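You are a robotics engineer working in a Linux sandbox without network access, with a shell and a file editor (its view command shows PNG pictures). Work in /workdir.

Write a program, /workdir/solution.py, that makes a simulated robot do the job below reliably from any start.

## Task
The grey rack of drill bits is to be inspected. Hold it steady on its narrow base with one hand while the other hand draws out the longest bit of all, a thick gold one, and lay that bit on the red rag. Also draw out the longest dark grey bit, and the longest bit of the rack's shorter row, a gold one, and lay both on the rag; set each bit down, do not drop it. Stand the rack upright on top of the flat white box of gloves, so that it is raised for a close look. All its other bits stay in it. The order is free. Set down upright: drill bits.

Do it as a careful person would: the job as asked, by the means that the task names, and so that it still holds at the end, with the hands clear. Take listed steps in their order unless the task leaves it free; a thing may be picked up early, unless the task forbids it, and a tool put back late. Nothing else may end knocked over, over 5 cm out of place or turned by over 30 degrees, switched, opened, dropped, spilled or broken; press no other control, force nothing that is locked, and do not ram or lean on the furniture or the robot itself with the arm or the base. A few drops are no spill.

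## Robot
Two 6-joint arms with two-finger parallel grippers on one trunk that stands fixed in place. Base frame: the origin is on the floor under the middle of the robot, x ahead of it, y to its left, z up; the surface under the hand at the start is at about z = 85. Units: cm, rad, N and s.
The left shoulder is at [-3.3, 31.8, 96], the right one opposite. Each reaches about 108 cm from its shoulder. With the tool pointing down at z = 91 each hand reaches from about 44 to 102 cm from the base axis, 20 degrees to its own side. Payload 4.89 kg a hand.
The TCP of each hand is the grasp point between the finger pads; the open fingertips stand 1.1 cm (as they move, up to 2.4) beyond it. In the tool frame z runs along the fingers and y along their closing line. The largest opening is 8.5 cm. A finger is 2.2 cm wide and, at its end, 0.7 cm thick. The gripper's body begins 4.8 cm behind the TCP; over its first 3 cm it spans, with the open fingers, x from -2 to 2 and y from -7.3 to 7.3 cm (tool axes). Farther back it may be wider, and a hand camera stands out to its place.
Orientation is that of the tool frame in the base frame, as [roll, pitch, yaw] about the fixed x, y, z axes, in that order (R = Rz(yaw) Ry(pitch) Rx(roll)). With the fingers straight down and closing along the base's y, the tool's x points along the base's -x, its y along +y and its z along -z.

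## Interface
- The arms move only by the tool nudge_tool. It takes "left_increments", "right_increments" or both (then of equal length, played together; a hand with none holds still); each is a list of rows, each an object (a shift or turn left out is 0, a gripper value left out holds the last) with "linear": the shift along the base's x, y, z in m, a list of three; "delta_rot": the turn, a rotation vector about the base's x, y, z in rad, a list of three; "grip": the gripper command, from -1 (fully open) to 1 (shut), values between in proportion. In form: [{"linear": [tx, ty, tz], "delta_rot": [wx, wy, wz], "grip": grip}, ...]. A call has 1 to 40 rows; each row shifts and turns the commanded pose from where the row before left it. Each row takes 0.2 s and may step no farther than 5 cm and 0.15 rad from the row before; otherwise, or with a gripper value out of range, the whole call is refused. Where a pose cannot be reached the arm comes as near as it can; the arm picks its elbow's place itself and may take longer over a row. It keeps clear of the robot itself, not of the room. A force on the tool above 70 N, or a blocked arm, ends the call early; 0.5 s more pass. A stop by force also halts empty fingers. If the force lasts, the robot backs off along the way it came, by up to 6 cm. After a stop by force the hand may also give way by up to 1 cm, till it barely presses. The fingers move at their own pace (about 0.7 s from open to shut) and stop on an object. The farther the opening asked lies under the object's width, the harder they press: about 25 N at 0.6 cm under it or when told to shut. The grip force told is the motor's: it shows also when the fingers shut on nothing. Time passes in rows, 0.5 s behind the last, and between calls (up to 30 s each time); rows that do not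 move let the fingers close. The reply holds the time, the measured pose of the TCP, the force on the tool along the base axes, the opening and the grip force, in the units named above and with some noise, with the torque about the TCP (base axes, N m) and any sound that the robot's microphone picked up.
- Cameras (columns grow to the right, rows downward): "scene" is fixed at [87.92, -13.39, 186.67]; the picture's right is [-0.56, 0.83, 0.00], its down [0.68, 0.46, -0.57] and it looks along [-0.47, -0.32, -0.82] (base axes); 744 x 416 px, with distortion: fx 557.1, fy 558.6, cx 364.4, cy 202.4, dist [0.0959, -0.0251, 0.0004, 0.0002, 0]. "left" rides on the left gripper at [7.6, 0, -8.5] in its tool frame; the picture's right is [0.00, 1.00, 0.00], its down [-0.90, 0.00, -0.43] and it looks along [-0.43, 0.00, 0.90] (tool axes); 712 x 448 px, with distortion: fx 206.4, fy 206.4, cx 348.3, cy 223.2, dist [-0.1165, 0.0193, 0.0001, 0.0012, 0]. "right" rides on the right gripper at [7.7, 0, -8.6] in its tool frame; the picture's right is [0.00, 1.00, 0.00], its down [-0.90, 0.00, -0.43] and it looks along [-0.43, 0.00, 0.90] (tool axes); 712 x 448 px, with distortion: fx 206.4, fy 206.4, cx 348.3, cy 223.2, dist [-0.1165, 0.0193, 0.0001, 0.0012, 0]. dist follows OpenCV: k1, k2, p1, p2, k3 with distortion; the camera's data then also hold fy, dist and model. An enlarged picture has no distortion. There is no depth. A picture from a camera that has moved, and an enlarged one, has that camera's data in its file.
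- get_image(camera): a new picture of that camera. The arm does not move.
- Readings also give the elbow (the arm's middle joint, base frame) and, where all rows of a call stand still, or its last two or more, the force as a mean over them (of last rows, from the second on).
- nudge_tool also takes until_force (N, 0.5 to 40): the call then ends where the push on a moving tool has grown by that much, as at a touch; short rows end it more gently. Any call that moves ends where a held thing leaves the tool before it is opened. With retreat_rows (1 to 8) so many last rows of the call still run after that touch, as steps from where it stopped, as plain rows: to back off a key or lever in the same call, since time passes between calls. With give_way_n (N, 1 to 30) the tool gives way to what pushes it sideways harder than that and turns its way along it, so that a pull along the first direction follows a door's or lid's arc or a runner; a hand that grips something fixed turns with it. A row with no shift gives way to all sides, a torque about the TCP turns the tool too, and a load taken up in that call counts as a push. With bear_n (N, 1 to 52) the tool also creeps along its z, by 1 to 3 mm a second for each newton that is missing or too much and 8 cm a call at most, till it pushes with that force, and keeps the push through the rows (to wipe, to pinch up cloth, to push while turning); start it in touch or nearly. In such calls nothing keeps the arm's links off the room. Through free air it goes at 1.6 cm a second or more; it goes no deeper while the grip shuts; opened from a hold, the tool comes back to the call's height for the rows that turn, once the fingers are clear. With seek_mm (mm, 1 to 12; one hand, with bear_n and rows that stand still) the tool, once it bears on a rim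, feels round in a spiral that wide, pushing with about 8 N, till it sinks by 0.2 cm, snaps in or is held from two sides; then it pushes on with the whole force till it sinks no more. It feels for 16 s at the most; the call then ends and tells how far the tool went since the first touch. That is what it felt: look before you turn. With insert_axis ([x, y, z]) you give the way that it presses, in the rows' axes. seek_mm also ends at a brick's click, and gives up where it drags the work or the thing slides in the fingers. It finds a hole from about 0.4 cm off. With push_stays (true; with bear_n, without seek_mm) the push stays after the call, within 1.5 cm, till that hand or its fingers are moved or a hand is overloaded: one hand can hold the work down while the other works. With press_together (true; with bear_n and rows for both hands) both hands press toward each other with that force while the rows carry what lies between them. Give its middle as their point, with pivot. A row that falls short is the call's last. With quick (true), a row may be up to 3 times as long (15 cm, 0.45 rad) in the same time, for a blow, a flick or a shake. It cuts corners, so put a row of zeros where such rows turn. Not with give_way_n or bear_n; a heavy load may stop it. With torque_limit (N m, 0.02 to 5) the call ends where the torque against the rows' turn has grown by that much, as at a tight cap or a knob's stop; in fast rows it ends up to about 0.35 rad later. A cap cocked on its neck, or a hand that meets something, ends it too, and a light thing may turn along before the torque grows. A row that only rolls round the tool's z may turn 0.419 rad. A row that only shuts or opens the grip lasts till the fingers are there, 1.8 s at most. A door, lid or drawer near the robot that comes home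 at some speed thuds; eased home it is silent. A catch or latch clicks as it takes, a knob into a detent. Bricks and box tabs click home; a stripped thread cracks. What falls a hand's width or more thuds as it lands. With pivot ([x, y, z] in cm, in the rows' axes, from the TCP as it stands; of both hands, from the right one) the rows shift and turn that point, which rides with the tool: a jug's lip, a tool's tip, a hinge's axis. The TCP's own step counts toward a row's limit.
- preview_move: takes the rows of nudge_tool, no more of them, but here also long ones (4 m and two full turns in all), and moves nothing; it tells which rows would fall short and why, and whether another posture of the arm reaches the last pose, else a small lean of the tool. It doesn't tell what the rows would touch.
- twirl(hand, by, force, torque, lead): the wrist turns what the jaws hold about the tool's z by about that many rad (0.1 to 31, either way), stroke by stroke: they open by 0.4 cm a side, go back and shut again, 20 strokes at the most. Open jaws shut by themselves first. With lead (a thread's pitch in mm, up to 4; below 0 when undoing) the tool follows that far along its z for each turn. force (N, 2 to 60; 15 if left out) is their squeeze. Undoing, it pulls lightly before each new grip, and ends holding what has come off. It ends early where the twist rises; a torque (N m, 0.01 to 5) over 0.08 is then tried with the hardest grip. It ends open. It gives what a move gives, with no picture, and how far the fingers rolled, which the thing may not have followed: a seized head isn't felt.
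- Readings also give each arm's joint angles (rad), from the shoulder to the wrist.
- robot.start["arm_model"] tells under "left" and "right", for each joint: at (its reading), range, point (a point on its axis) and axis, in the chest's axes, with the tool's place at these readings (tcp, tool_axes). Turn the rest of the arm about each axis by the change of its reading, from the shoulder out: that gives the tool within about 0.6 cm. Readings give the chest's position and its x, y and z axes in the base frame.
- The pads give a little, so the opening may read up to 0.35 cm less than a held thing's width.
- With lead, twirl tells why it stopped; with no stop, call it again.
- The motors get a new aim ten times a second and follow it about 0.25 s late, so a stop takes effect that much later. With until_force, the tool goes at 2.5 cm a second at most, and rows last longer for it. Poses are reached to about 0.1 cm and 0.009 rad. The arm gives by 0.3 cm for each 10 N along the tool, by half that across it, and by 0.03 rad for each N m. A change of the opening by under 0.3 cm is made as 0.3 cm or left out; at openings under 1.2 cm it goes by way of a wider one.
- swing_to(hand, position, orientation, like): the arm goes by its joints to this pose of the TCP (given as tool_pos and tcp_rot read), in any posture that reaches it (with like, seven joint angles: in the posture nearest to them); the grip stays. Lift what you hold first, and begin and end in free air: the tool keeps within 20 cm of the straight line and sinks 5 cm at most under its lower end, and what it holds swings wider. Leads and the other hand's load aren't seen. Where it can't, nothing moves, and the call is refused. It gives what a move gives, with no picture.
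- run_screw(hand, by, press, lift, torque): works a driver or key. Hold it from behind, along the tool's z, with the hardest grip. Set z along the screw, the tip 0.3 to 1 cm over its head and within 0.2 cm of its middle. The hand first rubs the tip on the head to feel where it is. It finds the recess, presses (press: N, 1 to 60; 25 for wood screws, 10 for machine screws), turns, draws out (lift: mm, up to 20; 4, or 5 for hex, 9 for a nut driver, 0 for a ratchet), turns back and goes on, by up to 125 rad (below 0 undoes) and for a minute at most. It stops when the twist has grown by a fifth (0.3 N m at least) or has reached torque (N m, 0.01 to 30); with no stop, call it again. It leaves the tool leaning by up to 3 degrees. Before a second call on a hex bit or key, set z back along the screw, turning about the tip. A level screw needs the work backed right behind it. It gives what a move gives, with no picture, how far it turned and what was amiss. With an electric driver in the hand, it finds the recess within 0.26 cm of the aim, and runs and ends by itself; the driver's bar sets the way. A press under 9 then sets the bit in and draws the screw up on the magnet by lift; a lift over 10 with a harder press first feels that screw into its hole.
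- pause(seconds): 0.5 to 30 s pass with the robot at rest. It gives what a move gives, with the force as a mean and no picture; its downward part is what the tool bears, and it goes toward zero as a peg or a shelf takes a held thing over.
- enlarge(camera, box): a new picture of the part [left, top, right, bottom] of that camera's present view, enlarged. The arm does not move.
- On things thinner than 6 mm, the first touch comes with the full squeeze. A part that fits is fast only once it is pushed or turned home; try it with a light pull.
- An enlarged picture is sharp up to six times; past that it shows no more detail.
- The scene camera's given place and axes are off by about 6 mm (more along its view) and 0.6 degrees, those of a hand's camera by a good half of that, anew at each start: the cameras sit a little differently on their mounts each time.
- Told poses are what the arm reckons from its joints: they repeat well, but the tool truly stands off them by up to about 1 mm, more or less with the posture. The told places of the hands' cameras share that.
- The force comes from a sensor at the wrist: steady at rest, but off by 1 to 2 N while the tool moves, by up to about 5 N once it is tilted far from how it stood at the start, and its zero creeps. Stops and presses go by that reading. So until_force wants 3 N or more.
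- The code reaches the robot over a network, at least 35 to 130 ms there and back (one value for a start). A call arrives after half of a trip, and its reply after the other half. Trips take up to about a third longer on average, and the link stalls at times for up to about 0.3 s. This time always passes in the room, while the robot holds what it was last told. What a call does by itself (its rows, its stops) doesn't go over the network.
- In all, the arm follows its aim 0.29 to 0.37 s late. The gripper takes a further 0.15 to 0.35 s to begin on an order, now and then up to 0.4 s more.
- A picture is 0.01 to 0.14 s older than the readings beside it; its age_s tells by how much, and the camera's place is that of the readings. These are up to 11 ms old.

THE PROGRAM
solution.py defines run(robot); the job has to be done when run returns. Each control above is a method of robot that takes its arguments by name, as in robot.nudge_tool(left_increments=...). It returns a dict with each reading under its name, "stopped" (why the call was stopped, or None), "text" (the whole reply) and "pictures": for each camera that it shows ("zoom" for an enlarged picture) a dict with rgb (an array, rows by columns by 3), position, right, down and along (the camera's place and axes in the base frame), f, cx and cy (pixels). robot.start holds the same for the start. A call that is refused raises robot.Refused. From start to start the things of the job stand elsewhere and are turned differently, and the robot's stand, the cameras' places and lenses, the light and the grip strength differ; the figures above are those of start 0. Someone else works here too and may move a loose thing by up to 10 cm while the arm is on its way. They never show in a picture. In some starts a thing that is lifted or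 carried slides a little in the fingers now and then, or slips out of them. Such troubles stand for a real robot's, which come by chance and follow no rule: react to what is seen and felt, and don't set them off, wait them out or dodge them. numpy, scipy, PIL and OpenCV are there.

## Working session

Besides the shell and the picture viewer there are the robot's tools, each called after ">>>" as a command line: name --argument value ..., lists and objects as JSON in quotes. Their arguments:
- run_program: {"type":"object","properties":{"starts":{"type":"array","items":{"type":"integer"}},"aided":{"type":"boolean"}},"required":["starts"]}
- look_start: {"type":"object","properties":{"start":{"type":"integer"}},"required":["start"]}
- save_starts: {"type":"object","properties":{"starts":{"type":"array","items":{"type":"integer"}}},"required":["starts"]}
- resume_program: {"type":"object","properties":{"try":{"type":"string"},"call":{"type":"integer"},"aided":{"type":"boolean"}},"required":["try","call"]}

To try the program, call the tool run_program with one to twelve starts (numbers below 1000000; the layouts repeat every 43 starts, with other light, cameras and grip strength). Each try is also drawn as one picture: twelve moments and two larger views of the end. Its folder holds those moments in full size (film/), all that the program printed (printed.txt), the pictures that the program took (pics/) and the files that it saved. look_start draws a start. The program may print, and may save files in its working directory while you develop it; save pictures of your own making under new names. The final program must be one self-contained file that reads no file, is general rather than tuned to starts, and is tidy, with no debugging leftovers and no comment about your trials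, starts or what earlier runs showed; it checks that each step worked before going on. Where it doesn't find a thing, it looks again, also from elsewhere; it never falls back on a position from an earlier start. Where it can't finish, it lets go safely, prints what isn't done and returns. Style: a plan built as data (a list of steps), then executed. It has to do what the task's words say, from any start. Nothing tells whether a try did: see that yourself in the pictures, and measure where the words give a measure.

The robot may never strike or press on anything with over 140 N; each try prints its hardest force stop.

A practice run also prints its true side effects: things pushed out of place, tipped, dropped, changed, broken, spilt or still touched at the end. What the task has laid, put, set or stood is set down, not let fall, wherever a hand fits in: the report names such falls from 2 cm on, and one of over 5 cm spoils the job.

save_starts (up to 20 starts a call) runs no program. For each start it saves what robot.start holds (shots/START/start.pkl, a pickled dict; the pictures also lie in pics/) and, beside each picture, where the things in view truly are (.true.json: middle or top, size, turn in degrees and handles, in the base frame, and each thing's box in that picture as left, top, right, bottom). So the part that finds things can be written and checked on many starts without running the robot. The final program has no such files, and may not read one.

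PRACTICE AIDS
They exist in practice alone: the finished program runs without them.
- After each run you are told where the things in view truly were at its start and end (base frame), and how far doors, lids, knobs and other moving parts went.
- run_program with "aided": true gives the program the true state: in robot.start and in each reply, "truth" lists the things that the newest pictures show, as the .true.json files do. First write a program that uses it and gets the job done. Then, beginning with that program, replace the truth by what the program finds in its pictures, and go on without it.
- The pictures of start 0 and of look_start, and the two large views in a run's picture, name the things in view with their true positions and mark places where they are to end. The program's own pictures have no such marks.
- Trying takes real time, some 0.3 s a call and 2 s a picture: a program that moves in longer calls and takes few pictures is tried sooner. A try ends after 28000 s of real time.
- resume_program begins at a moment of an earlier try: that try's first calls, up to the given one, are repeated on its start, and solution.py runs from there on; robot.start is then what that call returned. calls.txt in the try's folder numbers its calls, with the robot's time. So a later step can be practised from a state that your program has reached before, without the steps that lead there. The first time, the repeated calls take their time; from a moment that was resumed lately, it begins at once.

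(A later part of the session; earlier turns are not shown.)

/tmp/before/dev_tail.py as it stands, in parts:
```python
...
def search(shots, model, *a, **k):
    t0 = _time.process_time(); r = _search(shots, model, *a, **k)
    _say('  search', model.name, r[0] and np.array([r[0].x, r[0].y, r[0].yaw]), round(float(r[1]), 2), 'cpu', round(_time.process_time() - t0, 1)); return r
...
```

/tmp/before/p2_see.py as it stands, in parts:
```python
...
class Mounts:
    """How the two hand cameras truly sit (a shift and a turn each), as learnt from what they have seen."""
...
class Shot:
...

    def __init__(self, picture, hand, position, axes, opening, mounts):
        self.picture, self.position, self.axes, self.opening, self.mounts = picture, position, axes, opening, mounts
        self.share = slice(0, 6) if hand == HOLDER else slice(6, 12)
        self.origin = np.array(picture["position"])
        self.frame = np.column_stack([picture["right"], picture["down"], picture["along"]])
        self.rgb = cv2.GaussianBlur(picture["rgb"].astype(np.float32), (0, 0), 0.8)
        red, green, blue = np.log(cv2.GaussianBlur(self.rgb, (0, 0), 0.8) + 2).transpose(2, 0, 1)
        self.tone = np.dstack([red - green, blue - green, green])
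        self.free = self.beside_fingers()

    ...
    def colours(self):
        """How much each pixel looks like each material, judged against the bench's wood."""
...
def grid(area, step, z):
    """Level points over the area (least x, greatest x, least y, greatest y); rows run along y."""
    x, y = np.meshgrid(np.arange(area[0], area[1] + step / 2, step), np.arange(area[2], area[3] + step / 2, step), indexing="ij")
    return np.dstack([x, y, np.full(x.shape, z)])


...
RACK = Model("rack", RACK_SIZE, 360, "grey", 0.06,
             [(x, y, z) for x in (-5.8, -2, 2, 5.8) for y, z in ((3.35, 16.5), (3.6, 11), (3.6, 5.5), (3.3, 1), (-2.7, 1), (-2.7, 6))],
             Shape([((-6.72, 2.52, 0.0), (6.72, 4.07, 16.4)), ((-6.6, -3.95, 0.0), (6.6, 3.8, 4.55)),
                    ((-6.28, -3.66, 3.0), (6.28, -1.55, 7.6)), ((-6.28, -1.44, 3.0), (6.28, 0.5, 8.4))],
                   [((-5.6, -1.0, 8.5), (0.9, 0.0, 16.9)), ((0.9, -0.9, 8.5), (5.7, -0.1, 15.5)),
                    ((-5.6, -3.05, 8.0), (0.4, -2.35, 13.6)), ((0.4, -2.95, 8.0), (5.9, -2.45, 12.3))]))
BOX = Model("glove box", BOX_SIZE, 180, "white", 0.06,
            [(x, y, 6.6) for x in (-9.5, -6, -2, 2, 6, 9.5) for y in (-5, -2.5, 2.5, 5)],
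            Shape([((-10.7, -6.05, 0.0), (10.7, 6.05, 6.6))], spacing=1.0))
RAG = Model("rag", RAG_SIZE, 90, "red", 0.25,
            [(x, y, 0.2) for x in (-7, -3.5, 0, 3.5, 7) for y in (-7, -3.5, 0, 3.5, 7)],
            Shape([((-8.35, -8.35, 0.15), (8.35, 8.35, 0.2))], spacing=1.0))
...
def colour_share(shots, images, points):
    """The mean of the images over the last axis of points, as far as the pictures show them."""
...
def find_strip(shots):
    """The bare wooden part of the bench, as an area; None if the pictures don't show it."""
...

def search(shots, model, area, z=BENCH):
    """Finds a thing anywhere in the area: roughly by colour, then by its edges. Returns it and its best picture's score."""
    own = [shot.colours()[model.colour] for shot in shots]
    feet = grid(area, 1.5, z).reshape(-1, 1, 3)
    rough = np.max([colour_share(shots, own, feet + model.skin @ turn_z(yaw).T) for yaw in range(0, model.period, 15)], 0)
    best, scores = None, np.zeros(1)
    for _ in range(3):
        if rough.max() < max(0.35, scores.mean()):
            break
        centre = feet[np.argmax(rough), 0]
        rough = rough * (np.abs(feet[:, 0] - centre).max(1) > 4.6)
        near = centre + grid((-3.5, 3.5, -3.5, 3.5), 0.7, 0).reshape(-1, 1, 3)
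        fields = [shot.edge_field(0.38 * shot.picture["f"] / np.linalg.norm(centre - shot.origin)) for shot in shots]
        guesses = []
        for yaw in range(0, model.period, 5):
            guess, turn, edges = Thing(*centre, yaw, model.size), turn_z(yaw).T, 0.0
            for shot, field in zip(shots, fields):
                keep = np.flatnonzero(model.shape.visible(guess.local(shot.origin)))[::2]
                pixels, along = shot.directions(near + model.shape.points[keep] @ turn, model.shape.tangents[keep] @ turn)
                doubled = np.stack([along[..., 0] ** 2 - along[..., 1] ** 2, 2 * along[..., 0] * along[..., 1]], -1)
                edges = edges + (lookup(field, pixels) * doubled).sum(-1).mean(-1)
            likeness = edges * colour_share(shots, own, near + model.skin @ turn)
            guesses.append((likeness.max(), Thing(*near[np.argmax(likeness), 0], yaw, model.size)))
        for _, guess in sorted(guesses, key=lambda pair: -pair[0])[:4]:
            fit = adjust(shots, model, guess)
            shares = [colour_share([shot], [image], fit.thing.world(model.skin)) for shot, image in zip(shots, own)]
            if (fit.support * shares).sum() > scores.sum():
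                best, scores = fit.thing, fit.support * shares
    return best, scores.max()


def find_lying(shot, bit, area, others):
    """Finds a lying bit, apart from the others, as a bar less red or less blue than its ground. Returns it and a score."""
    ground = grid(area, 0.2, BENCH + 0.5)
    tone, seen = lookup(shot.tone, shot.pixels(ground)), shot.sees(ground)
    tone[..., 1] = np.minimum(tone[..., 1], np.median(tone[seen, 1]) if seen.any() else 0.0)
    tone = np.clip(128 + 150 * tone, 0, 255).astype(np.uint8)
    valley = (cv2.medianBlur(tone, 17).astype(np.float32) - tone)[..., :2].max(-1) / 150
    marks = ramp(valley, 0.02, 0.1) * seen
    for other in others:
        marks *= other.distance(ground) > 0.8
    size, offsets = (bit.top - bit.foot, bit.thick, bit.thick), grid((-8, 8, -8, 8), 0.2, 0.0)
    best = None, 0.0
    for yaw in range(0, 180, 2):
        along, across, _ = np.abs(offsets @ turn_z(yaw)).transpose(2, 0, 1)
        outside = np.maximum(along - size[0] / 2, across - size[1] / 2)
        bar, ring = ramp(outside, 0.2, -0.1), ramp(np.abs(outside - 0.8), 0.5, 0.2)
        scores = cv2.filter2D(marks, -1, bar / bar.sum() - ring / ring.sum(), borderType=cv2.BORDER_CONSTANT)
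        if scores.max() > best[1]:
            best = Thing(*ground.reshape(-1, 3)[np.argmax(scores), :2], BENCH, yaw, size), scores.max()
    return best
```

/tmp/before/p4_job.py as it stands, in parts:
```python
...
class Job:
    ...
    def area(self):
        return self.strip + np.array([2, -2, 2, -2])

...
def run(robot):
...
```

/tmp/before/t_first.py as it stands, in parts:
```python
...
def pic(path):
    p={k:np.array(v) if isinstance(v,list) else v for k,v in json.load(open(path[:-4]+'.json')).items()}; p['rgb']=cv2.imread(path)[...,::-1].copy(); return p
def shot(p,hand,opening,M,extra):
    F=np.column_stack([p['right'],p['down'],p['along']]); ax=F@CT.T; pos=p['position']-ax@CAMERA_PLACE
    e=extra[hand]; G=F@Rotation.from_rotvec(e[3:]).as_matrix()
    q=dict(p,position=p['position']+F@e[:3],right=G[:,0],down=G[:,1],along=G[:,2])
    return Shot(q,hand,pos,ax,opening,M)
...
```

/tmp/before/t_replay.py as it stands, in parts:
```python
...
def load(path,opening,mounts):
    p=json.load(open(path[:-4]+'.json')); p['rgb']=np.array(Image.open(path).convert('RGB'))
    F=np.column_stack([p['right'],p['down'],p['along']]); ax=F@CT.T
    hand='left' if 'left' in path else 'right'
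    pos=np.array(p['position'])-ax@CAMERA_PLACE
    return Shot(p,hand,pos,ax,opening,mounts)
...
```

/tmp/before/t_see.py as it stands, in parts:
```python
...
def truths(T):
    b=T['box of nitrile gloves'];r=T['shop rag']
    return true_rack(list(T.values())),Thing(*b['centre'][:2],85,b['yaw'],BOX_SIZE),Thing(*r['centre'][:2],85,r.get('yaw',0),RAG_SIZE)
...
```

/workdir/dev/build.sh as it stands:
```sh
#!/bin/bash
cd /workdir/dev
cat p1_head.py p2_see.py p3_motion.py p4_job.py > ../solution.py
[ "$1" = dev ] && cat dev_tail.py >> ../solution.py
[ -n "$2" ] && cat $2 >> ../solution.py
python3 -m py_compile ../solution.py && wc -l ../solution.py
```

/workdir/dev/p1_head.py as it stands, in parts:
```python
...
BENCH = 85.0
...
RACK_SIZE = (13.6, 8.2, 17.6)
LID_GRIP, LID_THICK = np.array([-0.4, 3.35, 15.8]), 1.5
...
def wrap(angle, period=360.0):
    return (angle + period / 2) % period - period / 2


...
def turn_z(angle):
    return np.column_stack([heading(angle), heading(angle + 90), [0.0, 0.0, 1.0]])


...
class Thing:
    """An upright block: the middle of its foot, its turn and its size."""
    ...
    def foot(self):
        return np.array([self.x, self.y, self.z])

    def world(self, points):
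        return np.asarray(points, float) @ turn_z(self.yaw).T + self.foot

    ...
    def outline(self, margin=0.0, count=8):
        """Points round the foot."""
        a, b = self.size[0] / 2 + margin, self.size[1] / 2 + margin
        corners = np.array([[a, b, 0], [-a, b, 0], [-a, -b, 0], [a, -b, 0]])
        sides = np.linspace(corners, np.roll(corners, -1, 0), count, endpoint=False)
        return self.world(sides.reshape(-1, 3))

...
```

View /tmp/a.png

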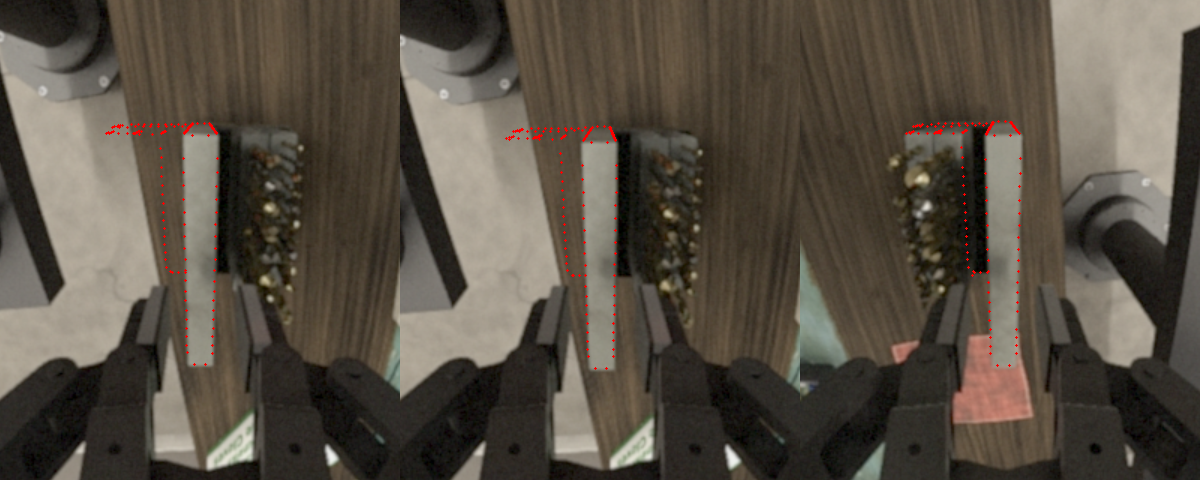

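```bash
cd /workdir/dev && cat > _o.py <<'EOF'
from t_replay import *
d='/workdir/runs/029_start2174/pics/'
P=lambda t:np.array([t.x,t.y,wrap(t.yaw)])
inner=S.adjust; seen=[]
def spy(shots,model,guess,*a):
    f=inner(shots,model,guess,*a); sh=np.array([colour_share([s],[s.colours()['grey']],f.thing.world(model.skin)) for s in shots])
    print('   guess',P(guess),'->',P(f.thing),f.support,sh,'sum',(f.support*sh).sum().round(2)); return f
S.adjust=spy
for ks in (('003_left','004_right'),):
    m=Mounts(); sh=[load(d+k+'.png',8.5,m) for k in ks]; area=find_strip(sh)+np.array([2,-2,2,-2]); print(area)
    own=[s.colours()['grey'] for s in sh]; feet=grid(area,1.5,BENCH).reshape(-1,1,3)
    R=np.array([colour_share(sh,own,feet+RACK.skin@turn_z(y).T) for y in range(0,360,15)]); rough=R.max(0)
    for _ in range(4):
        i=np.argmax(rough); print(' rough',feet[i,0],15*R[:,i].argmax(),rough[i].round(2)); rough=rough*(np.abs(feet[:,0]-feet[i,0]).max(1)>4.6)
    r,sc=search(sh,RACK,area); print(' from truth'); spy(sh,RACK,Thing(43.3,-40.8,85,83,RACK_SIZE))
    print(' turned about the lid'); spy(sh,RACK,Thing(*r.world([0,2*3.3,0]),r.yaw+180,RACK_SIZE))
EOF
python3 _o.py
```

```text
[  36.5   61.  -114.    23. ]
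 rough [ 36.5 -40.5  85. ] 270 0.9
 rough [  38. -114.   85.] 0 0.83
 rough [ 36.5 -46.5  85. ] 90 0.82
 rough [  51.5 -114.    85. ] 0 0.81
   guess [ 36.5 -40.5 -95. ] -> [ 36.75 -40.02 -97.05] [0.61 0.64] [0.87 0.84] sum 1.06
   guess [  36.5  -39.8 -100. ] -> [ 36.75 -40.02 -97.05] [0.61 0.64] [0.87 0.84] sum 1.06
   guess [ 35.8 -40.5 -90. ] -> [ 35.92 -40.61 -89.87] [0.44 0.43] [0.79 0.88] sum 0.72
   guess [  40.   -42.6 -180. ] -> [ 39.89 -42.62 177.16] [0.24 0.49] [0.58 0.89] sum 0.58
   guess [  40.1 -111.2  -80. ] -> [  40.07 -110.95  -78.68] [0.   0.24] [0.   0.57] sum 0.14
   guess [  40.8 -114.   175. ] -> [  40.67 -114.24  179.59] [0.   0.23] [0.   0.74] sum 0.17
   guess [  40.8 -114.  -180. ] -> [  40.67 -114.24  179.58] [0.   0.23] [0.   0.74] sum 0.17
   guess [  40.8 -116.8  -90. ] -> [  40.76 -116.87  -90.29] [0.   0.18] [0.   0.78] sum 0.14
   guess [ 36.5 -43.  -95. ] -> [ 36.36 -43.51 -96.74] [0.55 0.29] [0.91 0.63] sum 0.68
   guess [  35.8  -43.7 -100. ] -> [ 36.33 -43.7  -96.86] [0.55 0.24] [0.91 0.65] sum 0.65
   guess [  40.  -43. -180.] -> [  39.72  -43.07 -179.34] [0.18 0.44] [0.64 0.78] sum 0.46
   guess [ 35.8 -43.  -90. ] -> [ 35.8  -41.82 -89.89] [0.44 0.19] [0.77 0.85] sum 0.5
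 from truth
   guess [ 43.3 -40.8  83. ] -> [ 43.32 -40.87  83.42] [0.81 0.72] [0.83 0.96] sum 1.37
 turned about the lid
   guess [ 43.3  -40.83  82.95] -> [ 43.32 -40.87  83.4 ] [0.81 0.74] [0.83 0.96] sum 1.39
```

```bash
cd /workdir/dev && cat > t_rank.py <<'EOF'
"""rank of the first rough candidate that reaches the true rack, for several rough scores"""
import os; os.environ['OMP_NUM_THREADS']=os.environ['OPENBLAS_NUM_THREADS']='1'
from t_see import *
from t_first import pic, shot
from multiprocessing import Pool
Z={h:np.zeros(6) for h in('left','right')}
def survey(run):
    fs=[f for f in sorted(glob.glob(run+'/pics/*.png')) if not os.path.basename(f).startswith('000')][:2]
    if [f[:-4].split('_')[-1] for f in fs]!=['left','right']: return
    M=Mounts(); sh=[shot(pic(f),h,8.5,M,Z) for f,h in zip(fs,('left','right'))]
    if abs(sh[0].origin[2]-130)>1: return
    return sh, truths(load(int(run.split('start')[1])%43)[1])
def one(run):
    s=survey(run)
    if not s: return
    sh,T=s; area=find_strip(sh)+np.array([2,-2,2,-2]); out=[]
    for model,t in zip((RACK,BOX,RAG),T):
        own=[x.colours()[model.colour] for x in sh]; feet=grid(area,1.5,BENCH).reshape(-1,1,3); yaws=range(0,model.period,15)
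        R=np.array([colour_share(sh,own,feet+model.skin@turn_z(y).T) for y in yaws])
        def ring(m): return np.array([colour_share(sh,own,feet+Thing(0,0,0,y,model.size).outline(m,3)) for y in yaws])
        pts=np.array([feet[...,:2]+Thing(0,0,0,y,model.size).outline(0,2)[:,:2] for y in yaws])
        on=((pts>area[::2]-2.5)&(pts<area[1::2]+2.5)).all(-1).mean(-1)
        for V in (R,R*on,R*(1-ring(3.)),R*(1-.5*ring(3.))):
            rough=V.max(0); rank=99
            for k in range(12):
                c=feet[np.argmax(rough),0]; rough=rough*(np.abs(feet[:,0]-c).max(1)>4.6)
                if np.abs(c-t.foot)[:2].max()<=4.0: rank=k+1; break
            out.append(rank)
    return os.path.basename(run),out
if __name__=='__main__':
    with Pool(2) as p: R=[r for r in p.map(one,sorted(glob.glob('/workdir/runs/0*')),1) if r]
    A=np.array([r[1] for r in R]); print(len(R),'surveys')
    for k,n in enumerate(product(('rack','box','rag'),('now','on bench','ring','half ring'))): print(n,dict(zip(*[a.tolist() for a in np.unique(A[:,k],return_counts=True)])))
    print([(r[0],r[1][:4]) for r in R if max(r[1][:4])>2])
EOF
timeout 570 python3 t_rank.py
```

```text
135 surveys
('rack', 'now') {1: 120, 2: 10, 3: 4, 5: 1}
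('rack', 'on bench') {1: 134, 2: 1}
('rack', 'ring') {1: 132, 2: 3}
('rack', 'half ring') {1: 134, 2: 1}
('box', 'now') {1: 134, 2: 1}
('box', 'on bench') {1: 135}
('box', 'ring') {1: 132, 2: 3}
('box', 'half ring') {1: 133, 2: 2}
('rag', 'now') {1: 135}
('rag', 'on bench') {1: 135}
('rag', 'ring') {1: 135}
('rag', 'half ring') {1: 135}
[('014_start383', [3, 1, 1, 1]), ('028_start2152', [3, 1, 1, 1]), ('028_start2185', [3, 1, 2, 2]), ('029_start2164', [3, 1, 1, 1]), ('029_start2174', [5, 1, 1, 1])]
```

```bash
cd /workdir/dev && python3 - <<'EOF'
p='p2_see.py'; s=open(p).read()
def sub(a,b):
    global s
    assert s.count(a)==1,a
    s=s.replace(a,b)
sub('''    feet = grid(area, 1.5, z).reshape(-1, 1, 3)
    rough = np.max([colour_share(shots, own, feet + model.skin @ turn_z(yaw).T) for yaw in range(0, model.period, 15)], 0)
    best, scores = None, np.zeros(1)
''','''    feet = grid(area, 1.5, z).reshape(-1, 1, 3)

    def likelihood(yaw):
        """The floor is as grey as the rack, so a place counts only as far as the thing would stand within the area."""
        outline = (feet + Thing(0, 0, 0, yaw, model.size).outline(count=2))[..., :2]
        inside = ((outline > area[::2] - 2.5) & (outline < area[1::2] + 2.5)).all(-1)
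        return inside.mean(-1) * colour_share(shots, own, feet + model.skin @ turn_z(yaw).T)

    def best_of(guesses, known):
        results = [known]
        for fit in (adjust(shots, model, guess) for guess in guesses):
            shares = [colour_share([shot], [image], fit.thing.world(model.skin)) for shot, image in zip(shots, own)]
            results.append((fit.thing, fit.support * shares))
        return max(results, key=lambda result: result[1].sum())

    rough = np.max([likelihood(yaw) for yaw in range(0, model.period, 15)], 0)
    best, scores = None, np.zeros(1)
''')
sub('''        for _, guess in sorted(guesses, key=lambda pair: -pair[0])[:4]:
            fit = adjust(shots, model, guess)
            shares = [colour_share([shot], [image], fit.thing.world(model.skin)) for shot, image in zip(shots, own)]
            if (fit.support * shares).sum() > scores.sum():
                best, scores = fit.thing, fit.support * shares
    return best, scores.max()
''','''        best, scores = best_of([guess for _, guess in sorted(guesses, key=lambda pair: -pair[0])[:4]], (best, scores))
    if best and model is RACK:
        turned_about_lid = Thing(*best.world([0, 2 * LID_GRIP[1], 0]), best.yaw + 180, RACK_SIZE)
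        best, scores = best_of([turned_about_lid], (best, scores))
    return best, scores.max()
''')
open(p,'w').write(s)
EOF
grep -n "search(" p2_see.py p4_job.py
cat > t_cmp.py <<'EOF'
from t_rank import *
src=open('/tmp/before/p2_see.py').read(); exec(src[src.index('def search('):src.index('def find_lying')].replace('def search(','def old_search('))
def miss(a,t,model): return (99,99) if a is None else (np.linalg.norm(a.foot[:2]-t.foot[:2]),abs(wrap(a.yaw-t.yaw,model.period)))
def cmp(run):
    s=survey(run)
    if not s: return []
    sh,T=s; area=find_strip(sh)+np.array([2,-2,2,-2]); out=[]; name=os.path.basename(run); jobs=[(m.name,sh,m,t) for m,t in zip((RACK,BOX,RAG),T)]
    if name[:3] in('028','029'):
        for f in sorted(glob.glob(run+'/pics/*left.png'))[2:]:
            p=pic(f)
            if p['position'][2]<104 and p['along'][2]<-.8: jobs.append(('rag close',[shot(p,'left',1.0,Mounts(),Z)],RAG,T[2]))
    for n,x,m,t in jobs:
        a,sa=search(x,m,area); b,sb=old_search(x,m,area) if name[:3] in('028','029') else (a,sa)
        out.append((name,n,*miss(a,t,m),sa,*miss(b,t,m),sb))
    return out
if __name__=='__main__':
    with Pool(2) as p: R=sum(p.map(cmp,sorted(glob.glob('/workdir/runs/0*')),1),[])
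    for n in('rack','glove box','rag','rag close'):
        A=np.array([r[2:] for r in R if r[1]==n]); print(n,len(A),'new: worst cm/deg',A[:,:2].max(0),'least score',A[:,2].min().round(2),'| old (028, 029)',A[:,3:5].max(0),A[:,5].min().round(2))
    for r in R:
        if r[2]>1.5 or r[3]>6: print(r[:2],np.array(r[2:]))
EOF
./build.sh && timeout 1500 python3 t_cmp.py
```

```text
p2_see.py:265:def search(shots, model, area, z=BENCH):
p4_job.py:39:        thing, score = search(shots, model, self.area())
p4_job.py:47:            rack, score = search(shots, RACK, np.repeat(self.box.foot[:2], 2) + [-11, 11, -11, 11], BOX_TOP)
1251 ../solution.py
rack 135 new: worst cm/deg [0.97 1.49] least score 0.61 | old (028, 029) [  6.6  179.73] 0.53
glove box 135 new: worst cm/deg [1.36 1.12] least score 0.58 | old (028, 029) [1.36 1.12] 0.58
rag 135 new: worst cm/deg [0.85 2.67] least score 0.71 | old (028, 029) [0.85 2.67] 0.71
rag close 72 new: worst cm/deg [0.81 2.73] least score 0.67 | old (028, 029) [0.81 2.73] 0.67
```

```bash
cd /workdir && md5sum solution.py && grep -nE "practice|truth|open\(|pickle|json|start ?[0-9]" solution.py; python3 - <<'EOF'
import ast,re
src=open('solution.py').read(); t=ast.parse(src)
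names={n.name for n in ast.walk(t) if isinstance(n,(ast.FunctionDef,ast.ClassDef))}|{n.id for n in ast.walk(t) if isinstance(n,ast.Name) and isinstance(n.ctx,ast.Store)}
print('unused:',[n for n in names if len(re.findall(r'\b'+n+r'\b',src))<2 and n not in('run','_')])
EOF
```

```text
520fc71bd69cfd6b4be5363101181f2e  solution.py
unused: []
```

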